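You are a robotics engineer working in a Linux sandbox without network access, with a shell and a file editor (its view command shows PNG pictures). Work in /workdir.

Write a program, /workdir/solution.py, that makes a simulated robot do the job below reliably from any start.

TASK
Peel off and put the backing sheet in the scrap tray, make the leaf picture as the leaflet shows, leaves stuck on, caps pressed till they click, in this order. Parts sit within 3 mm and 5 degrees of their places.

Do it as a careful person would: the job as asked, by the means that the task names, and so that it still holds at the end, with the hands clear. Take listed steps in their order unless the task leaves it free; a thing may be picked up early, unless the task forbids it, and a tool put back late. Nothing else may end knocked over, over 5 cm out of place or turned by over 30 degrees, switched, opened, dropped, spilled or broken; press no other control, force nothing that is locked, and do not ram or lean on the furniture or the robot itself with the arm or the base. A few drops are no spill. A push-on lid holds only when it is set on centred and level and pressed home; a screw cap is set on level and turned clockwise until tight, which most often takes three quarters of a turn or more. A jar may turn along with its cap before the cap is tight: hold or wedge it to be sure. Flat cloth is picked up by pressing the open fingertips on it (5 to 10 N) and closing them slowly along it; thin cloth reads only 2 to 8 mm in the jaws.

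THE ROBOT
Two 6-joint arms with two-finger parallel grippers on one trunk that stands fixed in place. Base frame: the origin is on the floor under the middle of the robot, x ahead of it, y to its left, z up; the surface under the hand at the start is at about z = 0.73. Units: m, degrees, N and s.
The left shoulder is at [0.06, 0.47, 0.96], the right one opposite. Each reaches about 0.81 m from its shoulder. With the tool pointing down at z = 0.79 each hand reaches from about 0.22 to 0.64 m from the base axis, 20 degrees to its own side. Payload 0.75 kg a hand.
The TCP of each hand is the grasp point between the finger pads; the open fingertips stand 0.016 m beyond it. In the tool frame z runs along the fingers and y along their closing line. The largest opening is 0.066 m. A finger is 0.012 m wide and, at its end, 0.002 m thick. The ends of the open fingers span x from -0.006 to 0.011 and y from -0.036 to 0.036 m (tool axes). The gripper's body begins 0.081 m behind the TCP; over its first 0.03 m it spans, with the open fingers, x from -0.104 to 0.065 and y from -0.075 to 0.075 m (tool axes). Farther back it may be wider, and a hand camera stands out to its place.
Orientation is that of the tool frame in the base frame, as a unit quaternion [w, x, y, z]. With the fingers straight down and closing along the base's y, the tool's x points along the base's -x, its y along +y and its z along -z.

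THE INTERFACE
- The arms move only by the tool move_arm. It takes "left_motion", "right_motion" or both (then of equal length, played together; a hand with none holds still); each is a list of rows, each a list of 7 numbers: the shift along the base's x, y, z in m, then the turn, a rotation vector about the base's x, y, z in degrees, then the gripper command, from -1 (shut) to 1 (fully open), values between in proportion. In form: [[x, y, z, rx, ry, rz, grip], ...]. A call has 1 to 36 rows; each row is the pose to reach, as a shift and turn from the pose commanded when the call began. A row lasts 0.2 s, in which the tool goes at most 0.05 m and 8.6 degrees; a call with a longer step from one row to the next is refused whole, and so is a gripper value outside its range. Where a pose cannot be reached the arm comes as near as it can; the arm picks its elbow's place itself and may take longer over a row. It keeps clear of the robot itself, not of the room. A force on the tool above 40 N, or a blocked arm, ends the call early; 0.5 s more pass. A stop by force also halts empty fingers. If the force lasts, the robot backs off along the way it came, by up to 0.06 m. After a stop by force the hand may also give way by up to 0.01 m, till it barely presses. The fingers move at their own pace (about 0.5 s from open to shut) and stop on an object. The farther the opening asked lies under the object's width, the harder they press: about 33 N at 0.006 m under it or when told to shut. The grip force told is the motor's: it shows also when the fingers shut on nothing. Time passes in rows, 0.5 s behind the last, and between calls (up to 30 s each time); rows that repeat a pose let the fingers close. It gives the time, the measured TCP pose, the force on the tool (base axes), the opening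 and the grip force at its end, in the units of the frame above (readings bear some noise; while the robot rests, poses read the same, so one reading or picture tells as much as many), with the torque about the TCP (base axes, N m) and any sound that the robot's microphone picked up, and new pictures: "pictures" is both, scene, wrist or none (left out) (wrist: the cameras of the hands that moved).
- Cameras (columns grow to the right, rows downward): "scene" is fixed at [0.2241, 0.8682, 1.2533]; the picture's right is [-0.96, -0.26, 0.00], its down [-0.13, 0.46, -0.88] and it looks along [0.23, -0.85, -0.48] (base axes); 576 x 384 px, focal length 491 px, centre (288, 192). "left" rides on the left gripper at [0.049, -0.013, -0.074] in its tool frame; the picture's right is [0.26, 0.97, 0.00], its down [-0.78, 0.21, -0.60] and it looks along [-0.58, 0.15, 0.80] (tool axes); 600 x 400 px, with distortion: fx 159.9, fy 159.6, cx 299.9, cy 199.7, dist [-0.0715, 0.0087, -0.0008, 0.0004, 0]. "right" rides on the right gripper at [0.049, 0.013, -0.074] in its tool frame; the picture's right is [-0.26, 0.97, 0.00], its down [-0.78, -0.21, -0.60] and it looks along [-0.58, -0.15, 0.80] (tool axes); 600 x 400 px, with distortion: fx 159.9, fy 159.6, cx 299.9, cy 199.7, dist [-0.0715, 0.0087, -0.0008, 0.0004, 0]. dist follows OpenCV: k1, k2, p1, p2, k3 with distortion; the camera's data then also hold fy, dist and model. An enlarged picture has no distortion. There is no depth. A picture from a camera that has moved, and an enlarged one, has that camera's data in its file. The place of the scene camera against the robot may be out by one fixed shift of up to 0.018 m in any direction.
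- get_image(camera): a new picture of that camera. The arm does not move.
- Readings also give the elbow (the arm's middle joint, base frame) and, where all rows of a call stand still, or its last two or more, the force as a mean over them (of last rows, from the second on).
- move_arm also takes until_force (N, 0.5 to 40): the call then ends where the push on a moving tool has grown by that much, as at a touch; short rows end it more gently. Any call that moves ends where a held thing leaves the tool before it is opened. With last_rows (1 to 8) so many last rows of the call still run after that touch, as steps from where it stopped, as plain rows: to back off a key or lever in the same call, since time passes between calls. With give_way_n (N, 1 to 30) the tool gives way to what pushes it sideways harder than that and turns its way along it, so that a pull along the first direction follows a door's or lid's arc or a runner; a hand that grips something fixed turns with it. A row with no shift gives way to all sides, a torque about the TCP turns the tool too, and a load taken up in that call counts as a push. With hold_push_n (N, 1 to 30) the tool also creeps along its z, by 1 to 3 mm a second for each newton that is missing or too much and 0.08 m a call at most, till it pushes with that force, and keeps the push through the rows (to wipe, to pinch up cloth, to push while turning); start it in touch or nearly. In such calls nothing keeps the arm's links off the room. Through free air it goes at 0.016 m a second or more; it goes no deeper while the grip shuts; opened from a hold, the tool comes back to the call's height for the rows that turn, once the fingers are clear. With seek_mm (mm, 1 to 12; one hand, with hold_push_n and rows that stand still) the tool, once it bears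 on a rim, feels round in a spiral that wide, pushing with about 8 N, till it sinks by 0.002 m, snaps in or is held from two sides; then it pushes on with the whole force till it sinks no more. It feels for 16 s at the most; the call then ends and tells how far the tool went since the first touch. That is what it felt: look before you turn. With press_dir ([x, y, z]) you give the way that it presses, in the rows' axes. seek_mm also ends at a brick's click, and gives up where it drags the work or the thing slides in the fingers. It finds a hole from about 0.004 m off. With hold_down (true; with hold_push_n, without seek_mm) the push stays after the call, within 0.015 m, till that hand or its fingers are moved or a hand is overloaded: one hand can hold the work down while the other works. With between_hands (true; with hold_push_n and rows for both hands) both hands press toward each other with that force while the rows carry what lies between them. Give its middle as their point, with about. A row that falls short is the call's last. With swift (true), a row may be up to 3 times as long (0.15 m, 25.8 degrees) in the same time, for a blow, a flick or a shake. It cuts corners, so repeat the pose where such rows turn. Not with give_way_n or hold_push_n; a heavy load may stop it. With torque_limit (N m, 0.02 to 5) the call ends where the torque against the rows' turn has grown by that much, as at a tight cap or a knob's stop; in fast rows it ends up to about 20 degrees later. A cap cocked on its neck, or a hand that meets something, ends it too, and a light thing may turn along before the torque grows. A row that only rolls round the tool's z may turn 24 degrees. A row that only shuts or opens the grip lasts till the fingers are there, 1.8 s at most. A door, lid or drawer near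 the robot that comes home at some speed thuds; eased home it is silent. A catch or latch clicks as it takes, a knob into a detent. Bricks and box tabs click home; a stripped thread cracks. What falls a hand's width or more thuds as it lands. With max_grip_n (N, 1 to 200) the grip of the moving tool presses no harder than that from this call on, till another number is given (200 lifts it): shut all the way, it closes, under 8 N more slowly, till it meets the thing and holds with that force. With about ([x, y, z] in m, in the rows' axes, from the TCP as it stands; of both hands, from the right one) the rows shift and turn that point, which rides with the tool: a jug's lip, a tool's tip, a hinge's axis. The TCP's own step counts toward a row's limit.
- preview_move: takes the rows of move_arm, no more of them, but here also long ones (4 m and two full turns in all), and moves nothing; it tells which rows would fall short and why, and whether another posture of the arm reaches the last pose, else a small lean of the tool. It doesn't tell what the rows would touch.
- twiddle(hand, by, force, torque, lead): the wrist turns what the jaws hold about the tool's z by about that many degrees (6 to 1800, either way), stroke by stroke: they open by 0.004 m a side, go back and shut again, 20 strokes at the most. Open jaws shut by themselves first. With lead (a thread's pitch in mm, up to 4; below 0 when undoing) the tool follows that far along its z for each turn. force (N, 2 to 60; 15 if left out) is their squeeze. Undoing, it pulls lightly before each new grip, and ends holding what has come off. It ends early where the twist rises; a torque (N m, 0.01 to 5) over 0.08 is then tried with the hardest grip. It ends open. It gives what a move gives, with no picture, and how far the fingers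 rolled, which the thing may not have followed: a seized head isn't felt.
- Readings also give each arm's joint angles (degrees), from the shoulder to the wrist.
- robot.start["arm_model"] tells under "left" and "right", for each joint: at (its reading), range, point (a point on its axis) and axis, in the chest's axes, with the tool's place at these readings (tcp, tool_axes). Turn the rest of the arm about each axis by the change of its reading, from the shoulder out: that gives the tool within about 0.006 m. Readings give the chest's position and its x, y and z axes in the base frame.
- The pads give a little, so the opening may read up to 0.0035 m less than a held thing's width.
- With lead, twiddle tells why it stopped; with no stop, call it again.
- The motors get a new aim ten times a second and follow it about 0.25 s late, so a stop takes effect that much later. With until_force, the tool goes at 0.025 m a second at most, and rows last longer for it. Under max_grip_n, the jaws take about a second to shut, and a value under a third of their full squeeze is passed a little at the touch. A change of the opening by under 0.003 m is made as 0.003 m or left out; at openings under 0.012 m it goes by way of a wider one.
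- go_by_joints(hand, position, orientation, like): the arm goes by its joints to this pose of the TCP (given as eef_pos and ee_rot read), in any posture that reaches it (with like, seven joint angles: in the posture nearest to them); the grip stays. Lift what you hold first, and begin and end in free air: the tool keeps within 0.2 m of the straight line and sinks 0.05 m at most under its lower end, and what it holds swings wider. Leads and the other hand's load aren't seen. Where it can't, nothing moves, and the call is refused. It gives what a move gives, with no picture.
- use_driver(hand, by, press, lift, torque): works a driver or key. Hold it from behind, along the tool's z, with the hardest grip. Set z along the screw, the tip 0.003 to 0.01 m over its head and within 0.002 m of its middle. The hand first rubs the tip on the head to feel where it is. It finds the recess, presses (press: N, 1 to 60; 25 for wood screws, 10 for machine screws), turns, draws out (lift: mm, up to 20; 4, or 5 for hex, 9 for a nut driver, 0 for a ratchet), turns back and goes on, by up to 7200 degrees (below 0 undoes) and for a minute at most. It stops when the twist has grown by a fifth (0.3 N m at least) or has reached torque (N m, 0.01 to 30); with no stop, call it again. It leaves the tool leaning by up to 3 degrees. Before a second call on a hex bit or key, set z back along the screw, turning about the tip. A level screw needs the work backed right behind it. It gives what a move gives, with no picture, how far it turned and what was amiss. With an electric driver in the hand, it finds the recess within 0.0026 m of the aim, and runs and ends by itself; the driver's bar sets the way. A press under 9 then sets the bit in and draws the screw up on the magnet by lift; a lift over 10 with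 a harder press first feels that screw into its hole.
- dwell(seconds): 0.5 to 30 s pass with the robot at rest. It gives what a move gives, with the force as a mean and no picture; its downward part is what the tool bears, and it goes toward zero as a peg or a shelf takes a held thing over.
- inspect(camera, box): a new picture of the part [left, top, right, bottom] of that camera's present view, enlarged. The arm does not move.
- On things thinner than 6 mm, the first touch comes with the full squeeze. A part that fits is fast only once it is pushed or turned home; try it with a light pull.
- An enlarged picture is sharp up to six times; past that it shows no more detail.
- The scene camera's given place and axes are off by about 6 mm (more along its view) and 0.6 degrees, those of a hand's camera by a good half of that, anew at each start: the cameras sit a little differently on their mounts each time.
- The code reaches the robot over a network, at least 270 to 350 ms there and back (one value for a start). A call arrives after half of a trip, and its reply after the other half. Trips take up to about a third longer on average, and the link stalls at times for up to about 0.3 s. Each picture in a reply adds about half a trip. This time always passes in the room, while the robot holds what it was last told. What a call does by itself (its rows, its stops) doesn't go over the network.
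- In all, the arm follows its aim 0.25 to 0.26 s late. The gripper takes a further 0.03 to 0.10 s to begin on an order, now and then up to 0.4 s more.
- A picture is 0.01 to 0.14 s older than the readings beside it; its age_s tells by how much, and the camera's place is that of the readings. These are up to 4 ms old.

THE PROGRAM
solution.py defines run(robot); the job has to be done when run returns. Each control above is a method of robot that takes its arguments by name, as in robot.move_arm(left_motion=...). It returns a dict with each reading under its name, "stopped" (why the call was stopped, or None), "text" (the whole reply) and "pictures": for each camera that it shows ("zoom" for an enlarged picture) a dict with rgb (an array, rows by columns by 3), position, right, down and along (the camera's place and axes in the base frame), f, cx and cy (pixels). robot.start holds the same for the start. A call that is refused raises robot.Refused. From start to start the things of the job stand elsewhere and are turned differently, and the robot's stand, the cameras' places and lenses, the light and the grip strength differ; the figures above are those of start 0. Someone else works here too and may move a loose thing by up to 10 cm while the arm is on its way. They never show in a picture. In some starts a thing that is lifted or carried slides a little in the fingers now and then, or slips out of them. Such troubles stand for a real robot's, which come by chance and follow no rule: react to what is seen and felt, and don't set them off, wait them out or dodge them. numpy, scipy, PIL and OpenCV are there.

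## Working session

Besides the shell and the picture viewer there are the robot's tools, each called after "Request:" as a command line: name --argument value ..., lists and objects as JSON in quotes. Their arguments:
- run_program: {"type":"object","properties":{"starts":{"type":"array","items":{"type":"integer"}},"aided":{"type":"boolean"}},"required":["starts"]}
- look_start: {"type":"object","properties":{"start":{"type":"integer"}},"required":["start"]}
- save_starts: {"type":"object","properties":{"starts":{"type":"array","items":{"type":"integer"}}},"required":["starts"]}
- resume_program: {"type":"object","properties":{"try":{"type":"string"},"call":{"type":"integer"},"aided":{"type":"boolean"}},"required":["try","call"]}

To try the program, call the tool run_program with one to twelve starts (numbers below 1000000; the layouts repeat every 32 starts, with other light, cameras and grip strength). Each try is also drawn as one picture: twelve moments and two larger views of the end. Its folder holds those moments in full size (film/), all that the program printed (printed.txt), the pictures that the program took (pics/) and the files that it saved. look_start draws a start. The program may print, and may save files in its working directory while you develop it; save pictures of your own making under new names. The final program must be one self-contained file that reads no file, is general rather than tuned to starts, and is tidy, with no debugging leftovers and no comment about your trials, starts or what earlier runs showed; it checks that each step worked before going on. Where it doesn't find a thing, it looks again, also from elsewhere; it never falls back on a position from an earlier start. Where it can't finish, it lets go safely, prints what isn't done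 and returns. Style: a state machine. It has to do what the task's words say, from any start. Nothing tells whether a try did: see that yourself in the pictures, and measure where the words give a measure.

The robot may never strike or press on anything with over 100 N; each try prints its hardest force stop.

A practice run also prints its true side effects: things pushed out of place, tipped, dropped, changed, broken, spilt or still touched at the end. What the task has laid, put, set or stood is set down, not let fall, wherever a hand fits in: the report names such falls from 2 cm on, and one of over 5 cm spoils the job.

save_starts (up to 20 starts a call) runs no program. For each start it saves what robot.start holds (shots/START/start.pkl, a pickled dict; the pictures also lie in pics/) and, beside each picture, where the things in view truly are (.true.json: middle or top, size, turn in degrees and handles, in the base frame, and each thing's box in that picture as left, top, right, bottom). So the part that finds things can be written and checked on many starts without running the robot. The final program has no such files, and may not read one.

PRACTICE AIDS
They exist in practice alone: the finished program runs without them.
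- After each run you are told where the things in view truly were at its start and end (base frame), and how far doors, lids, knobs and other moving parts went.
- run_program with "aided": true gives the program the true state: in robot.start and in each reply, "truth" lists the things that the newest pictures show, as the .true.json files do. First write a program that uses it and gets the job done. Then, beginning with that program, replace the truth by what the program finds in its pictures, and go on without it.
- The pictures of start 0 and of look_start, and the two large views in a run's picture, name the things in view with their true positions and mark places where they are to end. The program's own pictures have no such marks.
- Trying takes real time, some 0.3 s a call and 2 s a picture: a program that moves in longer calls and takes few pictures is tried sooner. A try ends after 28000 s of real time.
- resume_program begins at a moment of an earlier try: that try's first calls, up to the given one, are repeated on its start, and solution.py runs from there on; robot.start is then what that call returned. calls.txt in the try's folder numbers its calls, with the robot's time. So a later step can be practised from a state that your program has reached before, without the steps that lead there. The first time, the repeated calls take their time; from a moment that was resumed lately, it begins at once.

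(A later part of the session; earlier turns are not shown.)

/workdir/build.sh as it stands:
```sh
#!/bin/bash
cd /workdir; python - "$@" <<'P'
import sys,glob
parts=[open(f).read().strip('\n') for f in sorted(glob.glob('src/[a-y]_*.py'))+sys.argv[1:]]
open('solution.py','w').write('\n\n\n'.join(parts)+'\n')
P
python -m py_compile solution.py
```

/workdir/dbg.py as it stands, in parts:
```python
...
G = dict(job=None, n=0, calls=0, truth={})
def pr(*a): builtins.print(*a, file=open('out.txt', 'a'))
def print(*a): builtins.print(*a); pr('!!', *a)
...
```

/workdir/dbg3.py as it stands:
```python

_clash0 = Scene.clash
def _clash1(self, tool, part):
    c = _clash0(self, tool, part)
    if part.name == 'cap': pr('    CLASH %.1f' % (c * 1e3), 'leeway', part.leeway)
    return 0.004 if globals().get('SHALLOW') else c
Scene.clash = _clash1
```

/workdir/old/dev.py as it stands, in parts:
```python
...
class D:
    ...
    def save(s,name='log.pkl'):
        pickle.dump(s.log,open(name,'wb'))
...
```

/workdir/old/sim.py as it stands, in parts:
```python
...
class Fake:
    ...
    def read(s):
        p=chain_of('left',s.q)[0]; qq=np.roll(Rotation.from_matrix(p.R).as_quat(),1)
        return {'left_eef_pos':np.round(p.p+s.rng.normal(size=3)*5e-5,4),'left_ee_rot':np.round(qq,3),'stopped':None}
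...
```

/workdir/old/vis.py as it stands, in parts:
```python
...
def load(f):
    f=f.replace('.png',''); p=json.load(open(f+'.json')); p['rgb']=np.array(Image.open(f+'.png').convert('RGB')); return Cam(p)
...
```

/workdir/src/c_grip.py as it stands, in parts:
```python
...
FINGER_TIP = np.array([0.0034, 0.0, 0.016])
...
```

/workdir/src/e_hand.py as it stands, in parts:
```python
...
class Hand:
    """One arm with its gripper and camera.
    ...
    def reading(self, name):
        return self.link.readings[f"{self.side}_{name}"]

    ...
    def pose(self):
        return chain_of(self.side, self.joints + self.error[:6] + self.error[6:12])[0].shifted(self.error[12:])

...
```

Request:
run_program --starts '[309,311,312,313,314,315,316,317,272,273]'

```text
start 309: the program ran to its end; ended at 1150 s after 878 calls; force stops 0; side effects: none; picture: runs/075_start309/film.png
truly, at the start (base frame, m): backing sheet middle [0.56, 0.022, 0.761], turned -90.0 degrees; scrap tray top [0.56, -0.223, 0.743], turned -90.0 degrees; inked leaf middle [0.39, 0.067, 0.75], turned -102.0 degrees; inked leaf middle [0.39, 0.157, 0.75], turned -75.0 degrees; inked leaf middle [0.39, -0.113, 0.75], turned -82.0 degrees; inked leaf middle [0.39, -0.023, 0.75], turned -110.0 degrees; window frame middle [0.56, 0.272, 0.743], turned -88.0 degrees; corner cap middle [0.406, 0.348, 0.745], turned 160.0 degrees; corner cap middle [0.332, 0.202, 0.745], turned -78.0 degrees; corner cap middle [0.343, -0.211, 0.745], turned 159.0 degrees; corner cap middle [0.436, -0.246, 0.745], turned -94.0 degrees; picture work board middle [0.5, 0.022, 0.738], turned -90.0 degrees; foil panel middle [0.56, 0.022, 0.751], turned -90.0 degrees; scrap tray middle [0.56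, -0.223, 0.749], turned -90.0 degrees; leaf pane middle [0.496, 0.508, 0.739], turned 0.0 degrees
truly, at the end (base frame, m): backing sheet middle [0.558, -0.226, 0.758], turned -91.0 degrees; scrap tray top [0.56, -0.223, 0.743], turned -90.0 degrees; inked leaf middle [0.6, 0.063, 0.749], turned -65.0 degrees; inked leaf middle [0.601, -0.018, 0.749], turned -115.0 degrees; inked leaf middle [0.52, 0.063, 0.749], turned -50.0 degrees; inked leaf middle [0.519, -0.017, 0.749], turned -125.0 degrees; window frame middle [0.56, 0.023, 0.75], turned -90.0 degrees; corner cap middle [0.478, 0.105, 0.76], turned 140.0 degrees; corner cap middle [0.644, 0.105, 0.76], turned -158.0 degrees; corner cap middle [0.644, -0.061, 0.76], turned -129.0 degrees; corner cap middle [0.478, -0.061, 0.76], turned -69.0 degrees; leaf pane middle [0.602, 0.496, 0.739], turned 144.0 degrees; scrap tray middle [0.56, -0.223, 0.749], turned -90.0 degrees
Setback: the green leaf lies off its place
The leaf picture is finished.

start 311: the program ran to its end; ended at 1210 s after 894 calls; force stops 0; side effects: none; picture: runs/075_start311/film.png
truly, at the start (base frame, m): backing sheet middle [0.51, 0.022, 0.761], turned -90.0 degrees; scrap tray top [0.491, -0.224, 0.743], turned -180.0 degrees; inked leaf middle [0.34, 0.067, 0.75], turned -102.0 degrees; inked leaf middle [0.34, 0.157, 0.75], turned -75.0 degrees; inked leaf middle [0.34, -0.113, 0.75], turned -82.0 degrees; inked leaf middle [0.34, -0.023, 0.75], turned -110.0 degrees; window frame middle [0.51, 0.272, 0.743], turned -88.0 degrees; corner cap middle [0.26, -0.018, 0.737], turned 85.0 degrees; corner cap middle [0.306, 0.393, 0.736], turned -175.0 degrees; corner cap middle [0.334, -0.347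, 0.736], turned 83.0 degrees; corner cap middle [0.363, -0.286, 0.745], turned -91.0 degrees; scrap tray middle [0.491, -0.224, 0.749], turned -180.0 degrees; picture work board middle [0.45, 0.022, 0.738], turned -90.0 degrees; foil panel middle [0.51, 0.022, 0.751], turned -90.0 degrees; leaf pane middle [0.446, 0.508, 0.739], turned 0.0 degrees
truly, at the end (base frame, m): backing sheet middle [0.49, -0.225, 0.758], turned -90.0 degrees; scrap tray top [0.491, -0.224, 0.743], turned -180.0 degrees; inked leaf middle [0.553, 0.064, 0.749], turned -65.0 degrees; inked leaf middle [0.551, -0.016, 0.749], turned -115.0 degrees; inked leaf middle [0.469, 0.065, 0.749], turned -51.0 degrees; inked leaf middle [0.47, -0.018, 0.749], turned -125.0 degrees; window frame middle [0.51, 0.024, 0.75], turned -90.0 degrees; corner cap middle [0.594, 0.107, 0.76], turned -111.0 degrees; corner cap middle [0.595, -0.059, 0.76], turned 76.0 degrees; corner cap middle [0.429, -0.06, 0.76], turned -66.0 degrees; leaf pane middle [0.446, 0.508, 0.739], turned 0.0 degrees; leaf pane middle [0.443, 0.592, 0.739], turned -94.0 degrees; leaf pane middle [0.551, 0.497, 0.739], turned 144.0 degrees; leaf pane middle [0.545, 0.574, 0.739], turned 38.0 degrees; scrap tray middle [0.491, -0.224, 0.749], turned -180.0 degrees; leaf pane middle [0.671, 0.512, 0.74], turned 86.0 degrees
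Setback: the left hand doesn't get where it should
The leaf picture is finished.

start 312: the program ran to its end; ended at 925 s after 626 calls; force stops 0; side effects: none; picture: runs/075_start312/film.png
truly, at the start (base frame, m): backing sheet middle [0.51, -0.078, 0.761], turned -90.0 degrees; scrap tray top [0.51, -0.323, 0.743], turned -90.0 degrees; inked leaf middle [0.34, -0.033, 0.75], turned -102.0 degrees; inked leaf middle [0.34, 0.057, 0.75], turned -75.0 degrees; inked leaf middle [0.34, -0.213, 0.75], turned -82.0 degrees; inked leaf middle [0.34, -0.123, 0.75], turned -110.0 degrees; window frame middle [0.51, 0.172, 0.743], turned -88.0 degrees; corner cap middle [0.262, 0.019, 0.736], turned 79.0 degrees; corner cap middle [0.33, 0.163, 0.745], turned -56.0 degrees; corner cap middle [0.381, -0.278, 0.745], turned -22.0 degrees; corner cap middle [0.296, -0.403, 0.745], turned 19.0 degrees; scrap tray middle [0.51, -0.323, 0.749], turned -90.0 degrees; picture work board middle [0.45, -0.078, 0.738], turned -90.0 degrees; foil panel middle [0.51, -0.078, 0.751], turned -90.0 degrees
truly, at the end (base frame, m): backing sheet middle [0.51, -0.325, 0.758], turned -90.0 degrees; scrap tray top [0.51, -0.323, 0.743], turned -90.0 degrees; inked leaf middle [0.55, -0.036, 0.749], turned -65.0 degrees; inked leaf middle [0.551, -0.118, 0.749], turned -114.0 degrees; inked leaf middle [0.469, -0.037, 0.749], turned -50.0 degrees; inked leaf middle [0.47, -0.118, 0.749], turned -125.0 degrees; window frame middle [0.51, -0.077, 0.75], turned -90.0 degrees; corner cap middle [0.427, 0.006, 0.76], turned 109.0 degrees; corner cap middle [0.593, 0.007, 0.76], turned -160.0 degrees; corner cap middle [0.428, -0.16, 0.76], turned -13.0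 degrees; corner cap middle [0.594, -0.159, 0.76], turned 128.0 degrees; leaf pane middle [0.446, 0.408, 0.739], turned 0.0 degrees; leaf pane middle [0.443, 0.492, 0.739], turned -94.0 degrees; scrap tray middle [0.51, -0.323, 0.749], turned -90.0 degrees; leaf pane middle [0.545, 0.474, 0.739], turned 38.0 degrees; leaf pane middle [0.551, 0.397, 0.739], turned 144.0 degrees
The leaf picture is finished.

start 313: the program ran to its end; ended at 1111 s after 799 calls; force stops 0; side effects: none; picture: runs/075_start313/film.png
truly, at the start (base frame, m): backing sheet middle [0.56, -0.078, 0.761], turned -90.0 degrees; scrap tray top [0.56, -0.323, 0.743], turned -90.0 degrees; inked leaf middle [0.39, -0.033, 0.75], turned -102.0 degrees; inked leaf middle [0.39, 0.057, 0.75], turned -75.0 degrees; inked leaf middle [0.39, -0.213, 0.75], turned -82.0 degrees; inked leaf middle [0.39, -0.123, 0.75], turned -110.0 degrees; window frame middle [0.56, 0.172, 0.743], turned -88.0 degrees; corner cap middle [0.36, 0.154, 0.745], turned -3.0 degrees; corner cap middle [0.414, 0.183, 0.745], turned 13.0 degrees; corner cap middle [0.354, -0.422, 0.745], turned 17.0 degrees; corner cap middle [0.428, -0.408, 0.745], turned -2.0 degrees; picture work board middle [0.5, -0.078, 0.738], turned -90.0 degrees; foil panel middle [0.56, -0.078, 0.751], turned -90.0 degrees; scrap tray middle [0.56, -0.323, 0.749], turned -90.0 degrees
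truly, at the end (base frame, m): backing sheet middle [0.56, -0.323, 0.758], turned -90.0 degrees; scrap tray top [0.56, -0.323, 0.743], turned -90.0 degrees; inked leaf middle [0.599, -0.037, 0.749], turned -65.0 degrees; inked leaf middle [0.6, -0.118, 0.749], turned -115.0 degrees; inked leaf middle [0.519, -0.036, 0.749], turned -50.0 degrees; inked leaf middle [0.518, -0.118, 0.749], turned -125.0 degrees; window frame middle [0.56, -0.078, 0.75], turned -90.0 degrees; corner cap middle [0.477, 0.006, 0.76], turned -3.0 degrees; corner cap middle [0.643, 0.005, 0.76], turned -77.0 degrees; corner cap middle [0.476, -0.16, 0.76], turned 46.0 degrees; corner cap middle [0.642, -0.161, 0.76], turned -63.0 degrees; leaf pane middle [0.493, 0.492, 0.739], turned -94.0 degrees; leaf pane middle [0.496, 0.408, 0.739], turned 0.0 degrees; scrap tray middle [0.56, -0.323, 0.749], turned -90.0 degrees; leaf pane middle [0.595, 0.475, 0.739], turned 38.0 degrees; leaf pane middle [0.601, 0.397, 0.739], turned 144.0 degrees
The leaf picture is finished.

start 314: the program ran to its end; ended at 1006 s after 761 calls; force stops 1, the hardest at 40 N; side effects: none; picture: runs/075_start314/film.png
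truly, at the start (base frame, m): backing sheet middle [0.51, 0.072, 0.761], turned -90.0 degrees; scrap tray top [0.51, -0.173, 0.743], turned -90.0 degrees; inked leaf middle [0.34, 0.117, 0.75], turned -102.0 degrees; inked leaf middle [0.34, 0.207, 0.75], turned -75.0 degrees; inked leaf middle [0.34, -0.063, 0.75], turned -82.0 degrees; inked leaf middle [0.34, 0.027, 0.75], turned -110.0 degrees; window frame middle [0.51, 0.322, 0.743], turned -88.0 degrees; corner cap middle [0.318, 0.443, 0.736], turned 139.0 degrees; corner cap middle [0.3, 0.286, 0.745], turned -114.0 degrees; corner cap middle [0.385, -0.223, 0.745], turned 114.0 degrees; corner cap middle [0.279, -0.208, 0.745], turned 124.0 degrees; scrap tray middle [0.51, -0.173, 0.749], turned -90.0 degrees; picture work board middle [0.45, 0.072, 0.738], turned -90.0 degrees; foil panel middle [0.51, 0.072, 0.751], turned -90.0 degrees; leaf pane middle [0.446, 0.558, 0.739], turned 0.0 degrees
truly, at the end (base frame, m): backing sheet middle [0.508, -0.176, 0.758], turned -90.0 degrees; scrap tray top [0.51, -0.173, 0.743], turned -90.0 degrees; inked leaf middle [0.55, 0.113, 0.749], turned -65.0 degrees; inked leaf middle [0.55, 0.031, 0.749], turned -115.0 degrees; inked leaf middle [0.468, 0.113, 0.749], turned -51.0 degrees; inked leaf middle [0.469, 0.03, 0.749], turned -124.0 degrees; window frame middle [0.509, 0.072, 0.75], turned -90.0 degrees; corner cap middle [0.592, 0.155, 0.76], turned -162.0 degrees; corner cap middle [0.426, 0.155, 0.76], turned -114.0 degrees; corner cap middle [0.592, -0.011, 0.76], turned -128.0 degrees; corner cap middle [0.426, -0.011, 0.76], turned 93.0 degrees; leaf pane middle [0.446, 0.558, 0.739], turned 0.0 degrees; leaf pane middle [0.444, 0.642,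 0.739], turned -94.0 degrees; leaf pane middle [0.552, 0.546, 0.739], turned 144.0 degrees; leaf pane middle [0.545, 0.624, 0.739], turned 38.0 degrees; scrap tray middle [0.51, -0.173, 0.749], turned -90.0 degrees
Setback: the left arm was stopped: stopped in row 1 (left hand): the held thing left the tool; the commanded pose is now the measured one
Setback: the right arm was stopped: stopped in row 2 (right hand): the force on the tool passed its limit at 40 N (the readings are from after the stop); the commanded pose is now the measured one
The leaf picture is finished.

start 315: the program ran to its end; ended at 966 s after 722 calls; force stops 0; side effects: none; picture: runs/075_start315/film.png
truly, at the start (base frame, m): backing sheet middle [0.51, 0.022, 0.761], turned -90.0 degrees; scrap tray top [0.51, -0.223, 0.743], turned -90.0 degrees; inked leaf middle [0.34, 0.067, 0.75], turned -102.0 degrees; inked leaf middle [0.34, 0.157, 0.75], turned -75.0 degrees; inked leaf middle [0.34, -0.113, 0.75], turned -82.0 degrees; inked leaf middle [0.34, -0.023, 0.75], turned -110.0 degrees; window frame middle [0.51, 0.272, 0.743], turned -88.0 degrees; corner cap middle [0.32, 0.336, 0.745], turned 103.0 degrees; corner cap middle [0.382, 0.256, 0.745], turned -157.0 degrees; corner cap middle [0.261, 0.1, 0.736], turned 32.0 degrees; corner cap middle [0.334, -0.332, 0.745], turned 153.0 degrees; scrap tray middle [0.51, -0.223, 0.749], turned -90.0 degrees; picture work board middle [0.45, 0.022, 0.738], turned -90.0 degrees; foil panel middle [0.51, 0.022, 0.751], turned -90.0 degrees; leaf pane middle [0.446, 0.508, 0.739], turned 0.0 degrees
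truly, at the end (base frame, m): backing sheet middle [0.508, -0.224, 0.758], turned -91.0 degrees; scrap tray top [0.51, -0.223, 0.743], turned -90.0 degrees; inked leaf middle [0.55, 0.063, 0.749], turned -64.0 degrees; inked leaf middle [0.551, -0.018, 0.749], turned -115.0 degrees; inked leaf middle [0.468, 0.063, 0.749], turned -49.0 degrees; inked leaf middle [0.469, -0.018, 0.749], turned -125.0 degrees; window frame middle [0.51, 0.022, 0.75], turned -90.0 degrees; corner cap middle [0.592, 0.106, 0.76], turned 33.0 degrees; corner cap middle [0.594, -0.06, 0.76], turned 92.0 degrees; corner cap middle [0.426, 0.104, 0.76], turned 30.0 degrees; corner cap middle [0.428, -0.062, 0.76], turned 151.0 degrees; leaf pane middle [0.446, 0.508, 0.739], turned 0.0 degrees; leaf pane middle [0.444, 0.592, 0.739], turned -94.0 degrees; scrap tray middle [0.51, -0.223, 0.749], turned -90.0 degrees; leaf pane middle [0.552, 0.496, 0.739], turned 144.0 degrees; leaf pane middle [0.545, 0.574, 0.739], turned 38.0 degrees
Setback: the left arm was stopped: stopped in row 4 (left hand): the held thing left the tool; the commanded pose is now the measured one
Setback: the left hand doesn't get where it should
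The leaf picture is finished.

start 316: the program ran to its end; ended at 1024 s after 741 calls; force stops 0; side effects: none; picture: runs/075_start316/film.png
truly, at the start (base frame, m): backing sheet middle [0.46, -0.028, 0.761], turned -90.0 degrees; scrap tray top [0.46, -0.273, 0.743], turned -90.0 degrees; inked leaf middle [0.29, 0.017, 0.75], turned -102.0 degrees; inked leaf middle [0.29, 0.107, 0.75], turned -75.0 degrees; inked leaf middle [0.29, -0.163, 0.75], turned -82.0 degrees; inked leaf middle [0.29, -0.073, 0.75], turned -110.0 degrees; window frame middle [0.46, 0.222, 0.743], turned -88.0 degrees; corner cap middle [0.275, 0.188, 0.745], turned -144.0 degrees; corner cap middle [0.229, 0.309, 0.745], turned -47.0 degrees; corner cap middle [0.248, -0.301, 0.745], turned -91.0 degrees; corner cap middle [0.206, -0.113, 0.736], turned -60.0 degrees; picture work board middle [0.4, -0.028, 0.738], turned -90.0 degrees; foil panel middle [0.46, -0.028, 0.751], turned -90.0 degrees; scrap tray middle [0.46, -0.273, 0.749], turned -90.0 degrees
truly, at the end (base frame, m): backing sheet middle [0.458, -0.274, 0.758], turned -90.0 degrees; scrap tray top [0.46, -0.273, 0.743], turned -90.0 degrees; inked leaf middle [0.5, 0.012, 0.749], turned -65.0 degrees; inked leaf middle [0.5, -0.069, 0.749], turned -115.0 degrees; inked leaf middle [0.419, 0.012, 0.749], turned -50.0 degrees; inked leaf middle [0.418, -0.069, 0.749], turned -125.0 degrees; window frame middle [0.46, -0.028, 0.75], turned -90.0 degrees; corner cap middle [0.377, 0.055, 0.76], turned -169.0 degrees; corner cap middle [0.543, 0.054, 0.76], turned 21.0 degrees; corner cap middle [0.376, -0.111, 0.76], turned -84.0 degrees; corner cap middle [0.542, -0.112, 0.76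], turned -166.0 degrees; leaf pane middle [0.393, 0.542, 0.739], turned -94.0 degrees; scrap tray middle [0.46, -0.273, 0.749], turned -90.0 degrees; leaf pane middle [0.501, 0.447, 0.739], turned 144.0 degrees; leaf pane middle [0.495, 0.524, 0.739], turned 38.0 degrees; leaf pane middle [0.621, 0.462, 0.74], turned 86.0 degrees
Setback: the right arm was stopped: stopped in row 4 (right hand): the held thing left the tool; the commanded pose is now the measured one
The leaf picture is finished.

start 317: the program ran to its end; ended at 1055 s after 768 calls; force stops 0; side effects: none; picture: runs/075_start317/film.png
truly, at the start (base frame, m): backing sheet middle [0.46, -0.028, 0.761], turned -90.0 degrees; scrap tray top [0.46, -0.273, 0.743], turned -90.0 degrees; inked leaf middle [0.29, 0.017, 0.75], turned -102.0 degrees; inked leaf middle [0.29, 0.107, 0.75], turned -75.0 degrees; inked leaf middle [0.29, -0.163, 0.75], turned -82.0 degrees; inked leaf middle [0.29, -0.073, 0.75], turned -110.0 degrees; window frame middle [0.46, 0.222, 0.743], turned -88.0 degrees; corner cap middle [0.216, 0.108, 0.739], turned 63.0 degrees; corner cap middle [0.258, 0.312, 0.745], turned -150.0 degrees; corner cap middle [0.217, -0.178, 0.736], turned -45.0 degrees; corner cap middle [0.317, -0.305, 0.745], turned 83.0 degrees; picture work board middle [0.4, -0.028, 0.738], turned -90.0 degrees; foil panel middle [0.46, -0.028, 0.751], turned -90.0 degrees; scrap tray middle [0.46, -0.273, 0.749], turned -90.0 degrees
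truly, at the end (base frame, m): backing sheet middle [0.458, -0.275, 0.758], turned -90.0 degrees; scrap tray top [0.46, -0.273, 0.743], turned -90.0 degrees; inked leaf middle [0.501, 0.012, 0.749], turned -64.0 degrees; inked leaf middle [0.5, -0.069, 0.749], turned -115.0 degrees; inked leaf middle [0.419, 0.013, 0.749], turned -50.0 degrees; inked leaf middle [0.419, -0.069, 0.749], turned -125.0 degrees; window frame middle [0.461, -0.027, 0.75], turned -90.0 degrees; corner cap middle [0.543, 0.055, 0.76], turned 29.0 degrees; corner cap middle [0.377, 0.054, 0.76], turned -150.0 degrees; corner cap middle [0.543, -0.111, 0.76], turned -56.0 degrees; corner cap middle [0.377, -0.112, 0.76], turned 102.0 degrees; leaf pane middle [0.396, 0.458, 0.739], turned 0.0 degrees; scrap tray middle [0.46, -0.273, 0.749], turned -90.0 degrees; leaf pane middle [0.502, 0.446, 0.739], turned 144.0 degrees
The leaf picture is finished.

start 272: the program ran to its end; ended at 1223 s after 907 calls; force stops 0; side effects: none; picture: runs/075_start272/film.png
truly, at the start (base frame, m): backing sheet middle [0.51, 0.022, 0.761], turned -90.0 degrees; scrap tray top [0.51, -0.223, 0.743], turned -90.0 degrees; inked leaf middle [0.34, 0.067, 0.75], turned -102.0 degrees; inked leaf middle [0.34, 0.157, 0.75], turned -75.0 degrees; inked leaf middle [0.34, -0.113, 0.75], turned -82.0 degrees; inked leaf middle [0.34, -0.023, 0.75], turned -110.0 degrees; window frame middle [0.51, 0.272, 0.743], turned -88.0 degrees; corner cap middle [0.357, 0.346, 0.745], turned 83.0 degrees; corner cap middle [0.287, 0.227, 0.745], turned 123.0 degrees; corner cap middle [0.313, -0.281, 0.745], turned 88.0 degrees; corner cap middle [0.278, -0.125, 0.745], turned 32.0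 degrees; picture work board middle [0.45, 0.022, 0.738], turned -90.0 degrees; foil panel middle [0.51, 0.022, 0.751], turned -90.0 degrees; scrap tray middle [0.51, -0.223, 0.749], turned -90.0 degrees
truly, at the end (base frame, m): backing sheet middle [0.509, -0.226, 0.758], turned -90.0 degrees; scrap tray top [0.51, -0.223, 0.743], turned -90.0 degrees; inked leaf middle [0.552, 0.063, 0.749], turned -65.0 degrees; inked leaf middle [0.55, -0.019, 0.749], turned -115.0 degrees; inked leaf middle [0.47, 0.063, 0.749], turned -50.0 degrees; inked leaf middle [0.47, -0.018, 0.749], turned -125.0 degrees; window frame middle [0.51, 0.023, 0.75], turned -90.0 degrees; corner cap middle [0.427, 0.105, 0.76], turned 71.0 degrees; corner cap middle [0.594, -0.06, 0.76], turned 70.0 degrees; corner cap middle [0.428, -0.061, 0.76], turned 79.0 degrees; corner cap middle [0.593, 0.106, 0.76], turned 79.0 degrees; scrap tray middle [0.51, -0.223, 0.749], turned -90.0 degrees; leaf pane middle [0.552, 0.496, 0.739], turned 144.0 degrees
Setback: the orange leaf lies off its place
Setback: the cap isn't where it was
Setback: the left hand doesn't get where it should
The leaf picture is finished.

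start 273: the program ran to its end; ended at 981 s after 700 calls; force stops 0; side effects: none; picture: runs/075_start273/film.png
truly, at the start (base frame, m): backing sheet middle [0.51, -0.028, 0.761], turned -90.0 degrees; scrap tray top [0.51, -0.273, 0.743], turned -90.0 degrees; inked leaf middle [0.34, 0.017, 0.75], turned -102.0 degrees; inked leaf middle [0.34, 0.107, 0.75], turned -75.0 degrees; inked leaf middle [0.34, -0.163, 0.75], turned -82.0 degrees; inked leaf middle [0.34, -0.073, 0.75], turned -110.0 degrees; window frame middle [0.51, 0.222, 0.743], turned -88.0 degrees; corner cap middle [0.295, 0.258, 0.745], turned 123.0 degrees; corner cap middle [0.282, 0.072, 0.745], turned -109.0 degrees; corner cap middle [0.304, -0.24, 0.745], turned 110.0 degrees; corner cap middle [0.301, -0.329, 0.745], turned 17.0 degrees; scrap tray middle [0.51, -0.273, 0.749], turned -90.0 degrees; picture work board middle [0.45, -0.028, 0.738], turned -90.0 degrees; foil panel middle [0.51, -0.028, 0.751], turned -90.0 degrees
truly, at the end (base frame, m): backing sheet middle [0.509, -0.275, 0.758], turned -90.0 degrees; inked leaf middle [0.553, 0.012, 0.749], turned -65.0 degrees; inked leaf middle [0.552, -0.069, 0.749], turned -114.0 degrees; inked leaf middle [0.47, 0.012, 0.749], turned -51.0 degrees; inked leaf middle [0.471, -0.069, 0.749], turned -125.0 degrees; window frame middle [0.511, -0.028, 0.75], turned -90.0 degrees; corner cap middle [0.594, 0.054, 0.76], turned 40.0 degrees; corner cap middle [0.428, 0.054, 0.76], turned -112.0 degrees; corner cap middle [0.595, -0.112, 0.76], turned -171.0 degrees; corner cap middle [0.429, -0.112, 0.76], turned 25.0 degrees; scrap tray middle [0.51, -0.273, 0.749], turned -90.0 degrees;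 leaf pane middle [0.551, 0.447, 0.739], turned 144.0 degrees; leaf pane middle [0.545, 0.524, 0.739], turned 38.0 degrees
Setback: the right arm was stopped: stopped in row 6 (right hand): the held thing left the tool; the commanded pose is now the measured one
The leaf picture is finished.
```

```bash
cd /workdir; cat > /tmp/truth_075.txt <<'E'
309 560 22 | 600 63 601 -18 520 63 519 -17 | 478 105 644 105 644 -61 478 -61
311 510 22 | 553 64 551 -16 469 65 470 -18 | 594 107 595 -59 429 -60
312 510 -78 | 550 -36 551 -118 469 -37 470 -118 | 427 6 593 7 428 -160 594 -159
313 560 -78 | 599 -37 600 -118 519 -36 518 -118 | 477 6 643 5 476 -160 642 -161
314 510 72 | 550 113 550 31 468 113 469 30 | 592 155 426 155 592 -11 426 -11
315 510 22 | 550 63 551 -18 468 63 469 -18 | 592 106 594 -60 426 104 428 -62
316 460 -28 | 500 12 500 -69 419 12 418 -69 | 377 55 543 54 376 -111 542 -112
317 460 -28 | 501 12 500 -69 419 13 419 -69 | 543 55 377 54 543 -111 377 -112
272 510 22 | 552 63 550 -19 470 63 470 -18 | 427 105 594 -60 428 -61 593 106
273 510 -28 | 553 12 552 -69 470 12 471 -69 | 594 54 428 54 595 -112 429 -112
E
python /tmp/cmp.py 075; grep -n -i 'stop' runs/075_start314/calls.txt | cut -c1-200; head -5 runs/075_start314/calls.txt; ls runs/075_start314; python - <<'P'
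import glob
from PIL import Image
fs=sorted(glob.glob('/workdir/runs/075_start311/pics/*_left.png'))[-5:-2]
m=Image.new('RGB',(1350,300))
for k,f in enumerate(fs): m.paste(Image.open(f).convert('RGB').resize((450,300)),(k%3*450,k//3*300))
m.save('/tmp/m.png'); print(fs)
P
```

```text
309 (-2.0, 0.0) (-1.0, 1.0) ( 0.0, 0.0) (-1.0, 2.0) max 2.2 abs 2.0
311 ( 0.7,-0.8) (-1.7, 1.3) (-1.2, 0.8) (-0.7,-0.2) max 2.1 abs 3.0
312 (-1.3,-0.7) (-0.8,-0.7) (-0.3,-1.3) ( 0.3,-0.3) max 1.5 abs 1.4
313 (-1.7,-0.3) (-0.3, 0.7) ( 0.3, 0.3) (-0.3, 0.3) max 1.8 abs 2.0
314 (-0.0, 0.0) ( 0.0, 0.0) (-0.0,-0.0) ( 1.0,-1.0) max 1.4 abs 1.0
315 (-0.5,-0.5) (-0.5, 0.5) (-0.5, 0.5) (-0.5, 1.5) max 1.6 abs 1.0
316 (-0.7,-0.3) (-0.3, 0.7) ( 0.3,-0.7) (-0.3, 0.3) max 0.8 abs 1.4
317 ( 0.1,-0.6) (-1.1, 0.4) ( 0.1, 0.6) (-0.1, 0.6) max 1.2 abs 1.0
272 ( 0.7,-0.8) (-1.8,-0.7) ( 0.7,-0.3) ( 0.3, 0.7) max 1.9 abs 1.4
273 ( 0.6,-0.1) (-0.6, 0.9) (-0.4, 0.1) ( 0.4, 1.1) max 1.2 abs 2.2
1 2.5 s move_arm
2 5.7 s move_arm
3 6.7 s move_arm
4 7.2 s inspect
5 11.0 s move_arm
calls.txt
film
film.png
pics
printed.txt
solution.py
['/workdir/runs/075_start311/pics/929_left.png', '/workdir/runs/075_start311/pics/934_left.png', '/workdir/runs/075_start311/pics/949_left.png']
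```

View /tmp/m.png

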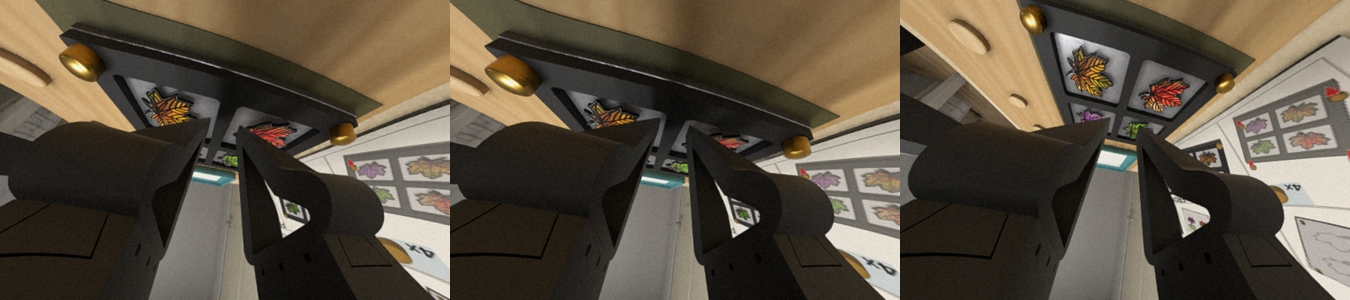

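```bash
cd /workdir; cat > dbg4.py <<'P'
_play0 = Hand._play
def _play1(self, aims, **o):
    p0, f0 = self.pose, self.reading('contact_force')
    try: return _play0(self, aims, **o)
    except Setback as e:
        pr('   STOP in', [f.name for f in traceback.extract_stack()[-9:-1]], 'from', p0(FINGER_TIP) * 1e3, 'to', self.pose(FINGER_TIP) * 1e3, 'F before', f0, 'after', self.reading('contact_force'), 'gap', self.gap)
        pr('\n'.join(G.get('nudges', [])[-10:])); raise
Hand._play = _play1
P
./build.sh dbg.py dbg3.py dbg4.py
```

```text
(no output)
```

Request:
run_program --starts '[314]'

```text
start 314: the program ran to its end; ended at 1032 s after 784 calls; force stops 0; side effects: none; picture: runs/076_start314/film.png
truly, at the start (base frame, m): backing sheet middle [0.51, 0.072, 0.761], turned -90.0 degrees; scrap tray top [0.51, -0.173, 0.743], turned -90.0 degrees; inked leaf middle [0.34, 0.117, 0.75], turned -102.0 degrees; inked leaf middle [0.34, 0.207, 0.75], turned -75.0 degrees; inked leaf middle [0.34, -0.063, 0.75], turned -82.0 degrees; inked leaf middle [0.34, 0.027, 0.75], turned -110.0 degrees; window frame middle [0.51, 0.322, 0.743], turned -88.0 degrees; corner cap middle [0.318, 0.443, 0.736], turned 139.0 degrees; corner cap middle [0.3, 0.286, 0.745], turned -114.0 degrees; corner cap middle [0.385, -0.223, 0.745], turned 114.0 degrees; corner cap middle [0.279, -0.208, 0.745], turned 124.0 degrees; scrap tray middle [0.51, -0.173, 0.749], turned -90.0 degrees; picture work board middle [0.45, 0.072, 0.738], turned -90.0 degrees; foil panel middle [0.51, 0.072, 0.751], turned -90.0 degrees; leaf pane middle [0.446, 0.558, 0.739], turned 0.0 degrees
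truly, at the end (base frame, m): backing sheet middle [0.509, -0.175, 0.758], turned -89.0 degrees; scrap tray top [0.51, -0.173, 0.743], turned -90.0 degrees; inked leaf middle [0.55, 0.113, 0.749], turned -65.0 degrees; inked leaf middle [0.551, 0.032, 0.749], turned -115.0 degrees; inked leaf middle [0.469, 0.114, 0.749], turned -50.0 degrees; inked leaf middle [0.47, 0.032, 0.749], turned -124.0 degrees; window frame middle [0.51, 0.073, 0.75], turned -90.0 degrees; corner cap middle [0.593, 0.156, 0.76], turned -159.0 degrees; corner cap middle [0.427, 0.155, 0.76], turned -121.0 degrees; corner cap middle [0.594, -0.01, 0.76], turned -155.0 degrees; corner cap middle [0.428, -0.011, 0.76], turned 106.0 degrees; leaf pane middle [0.446, 0.558, 0.739], turned 0.0 degrees; leaf pane middle [0.444, 0.642, 0.739], turned -94.0 degrees; leaf pane middle [0.552, 0.546, 0.739], turned 144.0 degrees; leaf pane middle [0.545, 0.624, 0.739], turned 38.0 degrees; scrap tray middle [0.51, -0.173, 0.749], turned -90.0 degrees
Setback: the left arm was stopped: stopped in row 5 (left hand): the held thing left the tool; the commanded pose is now the measured one
The leaf picture is finished.
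```

```bash
cd /workdir; ./build.sh; cmp solution.py old/solution_final_073.py && echo restored; python - <<'P'
import glob,json,os
fs=sorted(glob.glob('/workdir/runs/075_start314/pics/*_right.json'))
print(open(fs[0]).read()[:500])
for f in fs:
    d=json.load(open(f)); print(os.path.basename(f)[:3], [round(x*1e3) for x in d['position']], end=' | ')
P
echo; grep -n 'PRESS_CAP\|REACH_FOR.*right\|snap\|PEEL\|LAY_' runs/076_start314/out.txt | cut -c1-130
```

```text
restored
{"position": [0.2922, -0.0763, 1.0664], "right": [0.2493, 0.9683, -0.0169], "down": [0.7837, -0.1915, 0.5909], "along": [0.5689, -0.1606, -0.8066], "f": 159.9, "cx": 299.9, "cy": 199.7, "fy": 159.6, "dist": [-0.0715, 0.0087, -0.0008, 0.0004, 0], "model": "radial", "age_s": 0.113}
000 [292, -76, 1066] | 004 [317, -370, 1067] | 008 [336, -70, 1072] | 009 [336, -70, 1075] | 013 [262, -96, 988] | 018 [245, -279, 992] | 054 [390, 40, 862] | 060 [394, 40, 852] | 064 [394, 39, 840] | 073 [434, -174, 881] | 094 [439, -160, 970] | 571 [264, -188, 870] | 576 [270, -186, 847] | 582 [270, -187, 836] | 595 [274, -195, 870] | 598 [275, -194, 850] | 605 [275, -193, 836] | 612 [390, 29, 863] | 617 [386, 39, 863] | 625 [387, 40, 862] | 629 [387, 40, 863] | 647 [387, 40, 877] | 677 [347, -135, 823] | 681 [345, -134, 800] | 685 [344, -135, 788] | 694 [494, -97, 812] | 706 [484, -108, 808] | 708 [484, -108, 809] | 725 [486, -107, 820] | 
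27:PEEL c37 t58.0 
28:  REACH_FOR c37 t58.0 backing sheet right cost 0.67 tilt -0>-0 head -43>-43 to [ 0. -0.  6.] y0 l0
38:LAY_LEAF c73 t111.2 
61:LAY_LEAF c113 t168.5 
81:LAY_LEAF c179 t252.1 
99:LAY_LEAF c233 t324.3 
117:LAY_LEAF c293 t405.4 
135:LAY_LEAF c354 t484.1 
136:LAY_FRAME c354 t484.1 
149:PRESS_CAP c417 t554.3 
162:   REPLY 470 617.3 ['heard: snap']
165:PRESS_CAP c475 t622.6 
166:  REACH_FOR c475 t622.6 cap right cost 0.20 tilt -18>-18 head -60>-77 to [-112.  -57.   20.] y-79 l0
177:   REPLY 525 687.7 ['heard: snap']
180:PRESS_CAP c530 t692.9 
193:   REPLY 574 755.1 ['heard: snap']
196:PRESS_CAP c579 t760.2 
207:  REACH_FOR c599 t790.7 cap right cost 0.30 tilt 30>30 head -50>42 to [  29. -115.   20.] y40 l0
218:   REPLY 646 853.3 ['heard: snap']
221:PRESS_CAP c651 t858.6 
```

```bash
cd /workdir; ls runs/075_start314/pics/*.png | sed 's/.*\///' | awk -F_ '$1>=570 && $1<=650' | tr '\n' ' '; python - <<'P'
import glob
from PIL import Image
D='/workdir/runs/075_start314/pics/'
fs=[D+n for n in ('571_right.png','576_right.png','582_right.png','595_right.png','598_right.png','605_right.png')]
m=Image.new('RGB',(1350,600))
for k,f in enumerate(fs): m.paste(Image.open(f).convert('RGB').crop((75,0,525,300)),(k%3*450,k//3*300))
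m.save('/tmp/m.png')
P
echo; awk '$1>=515 && $1<=560 {printf "%s:%s:%s ", $1,$2,substr($4,1,1)}' runs/075_start314/calls.txt
```

```text
571_right.png 572_zoom.png 576_right.png 577_zoom.png 582_right.png 583_zoom.png 595_right.png 596_zoom.png 598_right.png 599_zoom.png 605_right.png 606_zoom.png 612_right.png 613_zoom.png 617_right.png 618_zoom.png 625_right.png 626_zoom.png 629_right.png 630_zoom.png 647_right.png 648_zoom.png 
515:675.8:i 516:680.7:m 517:681.9:m 518:686.5:m 519:687.9:m 520:688.9:m 521:689.4:i 522:692.3:m 523:693.3:m 524:694.3:m 525:695.3:m 526:695.8:i 527:697.4:m 528:698.4:m 529:699.4:m 530:700.4:m 531:701.4:m 532:701.9:i 533:703.1:m 534:704.1:m 535:705.1:m 536:706.1:m 537:707.1:m 538:708.1:m 539:709.1:m 540:710.2:m 541:711.4:m 542:713.6:m 543:716.0:m 544:717.0:m 545:717.5:i 546:720.5:m 547:721.5:m 548:722.0:i 549:723.6:m 550:724.6:m 551:725.6:m 552:726.6:m 553:727.6:m 554:728.1:i 555:729.5:m 556:731.1:m 557:733.5:m 558:735.7:m 559:737.1:m 560:738.1:m 
```

View /tmp/m.png

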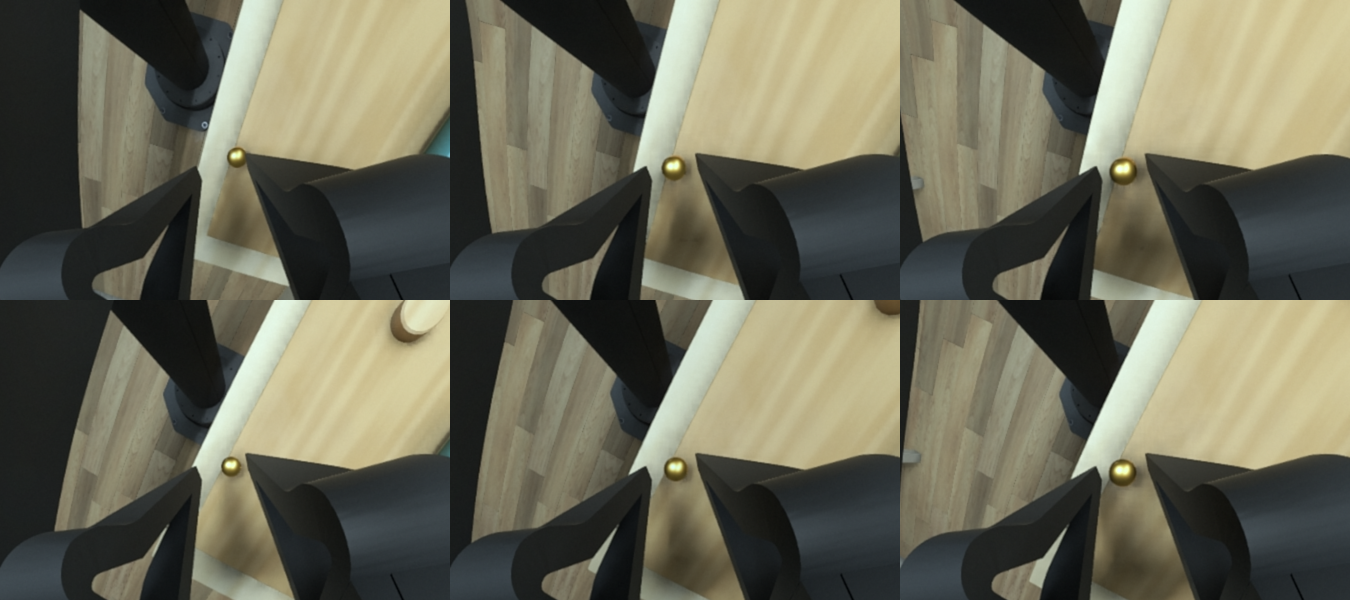

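```bash
cd /workdir; cat > solution.py <<'P'
def run(robot):
    s = robot.start
    print({k: s.get(k) for k in ('time_s', 'stopped', 'right_eef_pos', 'right_contact_force', 'right_finger_gap', 'right_grasp_force')})
P
```

```text
(no output)
```

Request:
resume_program --try "075_start314" --call 540

```text
start 314: the program ran to its end; ended at 710 s after 0 calls; force stops 1, the hardest at 40 N; side effects: picture board is still touched; picture: runs/077_start314/film.png
truly, at the start (base frame, m): backing sheet middle [0.51, 0.072, 0.761], turned -90.0 degrees; scrap tray top [0.51, -0.173, 0.743], turned -90.0 degrees; inked leaf middle [0.34, 0.117, 0.75], turned -102.0 degrees; inked leaf middle [0.34, 0.207, 0.75], turned -75.0 degrees; inked leaf middle [0.34, -0.063, 0.75], turned -82.0 degrees; inked leaf middle [0.34, 0.027, 0.75], turned -110.0 degrees; window frame middle [0.51, 0.322, 0.743], turned -88.0 degrees; corner cap middle [0.318, 0.443, 0.736], turned 139.0 degrees; corner cap middle [0.3, 0.286, 0.745], turned -114.0 degrees; corner cap middle [0.385, -0.223, 0.745], turned 114.0 degrees; corner cap middle [0.279, -0.208, 0.745], turned 124.0 degrees; scrap tray middle [0.51, -0.173, 0.749], turned -90.0 degrees; picture work board middle [0.45, 0.072, 0.738], turned -90.0 degrees; foil panel middle [0.51, 0.072, 0.751], turned -90.0 degrees; leaf pane middle [0.446, 0.558, 0.739], turned 0.0 degrees
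truly, at the end (base frame, m): backing sheet middle [0.508, -0.176, 0.758], turned -90.0 degrees; scrap tray top [0.51, -0.173, 0.743], turned -90.0 degrees; inked leaf middle [0.509, 0.151, 0.749], turned -64.0 degrees; inked leaf middle [0.51, 0.069, 0.749], turned -115.0 degrees; inked leaf middle [0.427, 0.15, 0.749], turned -50.0 degrees; inked leaf middle [0.429, 0.068, 0.749], turned -124.0 degrees; window frame middle [0.47, 0.109, 0.75], turned -89.0 degrees; corner cap middle [0.552, 0.193, 0.76], turned -162.0 degrees; corner cap middle [0.386, 0.192, 0.76], turned -114.0 degrees; corner cap middle [0.385, -0.223, 0.745], turned 114.0 degrees; corner cap middle [0.282, -0.206, 0.745], turned 125.0 degrees; scrap tray middle [0.51, -0.173, 0.749], turned -90.0 degrees; leaf pane middle [0.446, 0.558, 0.739], turned 0.0 degrees; picture work board middle [0.45, 0.072, 0.738], turned -90.0 degrees; leaf pane middle [0.444, 0.642, 0.739], turned -94.0 degrees; foil panel middle [0.47, 0.109, 0.751], turned -89.0 degrees
{'time_s': 710.2, 'stopped': 'stopped in row 2 (right hand): the force on the tool passed its limit at 40 N (the readings are from after the stop); the commanded pose is now the measured one', 'right_eef_pos': [0.2807, -0.2133, 0.7509], 'right_contact_force': [-5.6, -6.9, 7.8], 'right_finger_gap': 0.0213, 'right_grasp_force': 1.0}
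```

Request:
resume_program --try "075_start314" --call 539

```text
start 314: the program ran to its end; ended at 709 s after 0 calls; force stops 0; side effects: picture board is still touched; picture: runs/078_start314/film.png
truly, at the start (base frame, m): backing sheet middle [0.51, 0.072, 0.761], turned -90.0 degrees; scrap tray top [0.51, -0.173, 0.743], turned -90.0 degrees; inked leaf middle [0.34, 0.117, 0.75], turned -102.0 degrees; inked leaf middle [0.34, 0.207, 0.75], turned -75.0 degrees; inked leaf middle [0.34, -0.063, 0.75], turned -82.0 degrees; inked leaf middle [0.34, 0.027, 0.75], turned -110.0 degrees; window frame middle [0.51, 0.322, 0.743], turned -88.0 degrees; corner cap middle [0.318, 0.443, 0.736], turned 139.0 degrees; corner cap middle [0.3, 0.286, 0.745], turned -114.0 degrees; corner cap middle [0.385, -0.223, 0.745], turned 114.0 degrees; corner cap middle [0.279, -0.208, 0.745], turned 124.0 degrees; scrap tray middle [0.51, -0.173, 0.749], turned -90.0 degrees; picture work board middle [0.45, 0.072, 0.738], turned -90.0 degrees; foil panel middle [0.51, 0.072, 0.751], turned -90.0 degrees; leaf pane middle [0.446, 0.558, 0.739], turned 0.0 degrees
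truly, at the end (base frame, m): backing sheet middle [0.508, -0.176, 0.758], turned -90.0 degrees; scrap tray top [0.51, -0.173, 0.743], turned -90.0 degrees; inked leaf middle [0.509, 0.151, 0.749], turned -64.0 degrees; inked leaf middle [0.51, 0.069, 0.749], turned -115.0 degrees; inked leaf middle [0.427, 0.15, 0.749], turned -50.0 degrees; inked leaf middle [0.429, 0.068, 0.749], turned -124.0 degrees; window frame middle [0.47, 0.109, 0.75], turned -89.0 degrees; corner cap middle [0.552, 0.193, 0.76], turned -162.0 degrees; corner cap middle [0.386, 0.192, 0.76], turned -114.0 degrees; corner cap middle [0.385, -0.223, 0.745], turned 114.0 degrees; corner cap middle [0.279, -0.208, 0.745], turned 124.0 degrees; scrap tray middle [0.51, -0.173, 0.749], turned -90.0 degrees; leaf pane middle [0.446, 0.558, 0.739], turned 0.0 degrees; picture work board middle [0.45, 0.072, 0.738], turned -90.0 degrees; leaf pane middle [0.444, 0.642, 0.739], turned -94.0 degrees; foil panel middle [0.47, 0.109, 0.751], turned -89.0 degrees
{'time_s': 709.1, 'stopped': None, 'right_eef_pos': [0.2791, -0.2142, 0.7508], 'right_contact_force': [-6.9, -7.0, 22.3], 'right_finger_gap': 0.0274, 'right_grasp_force': 0.1}
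```

```bash
cd /workdir; ./build.sh; cmp solution.py old/solution_final_073.py && echo restored
```

```text
restored
```

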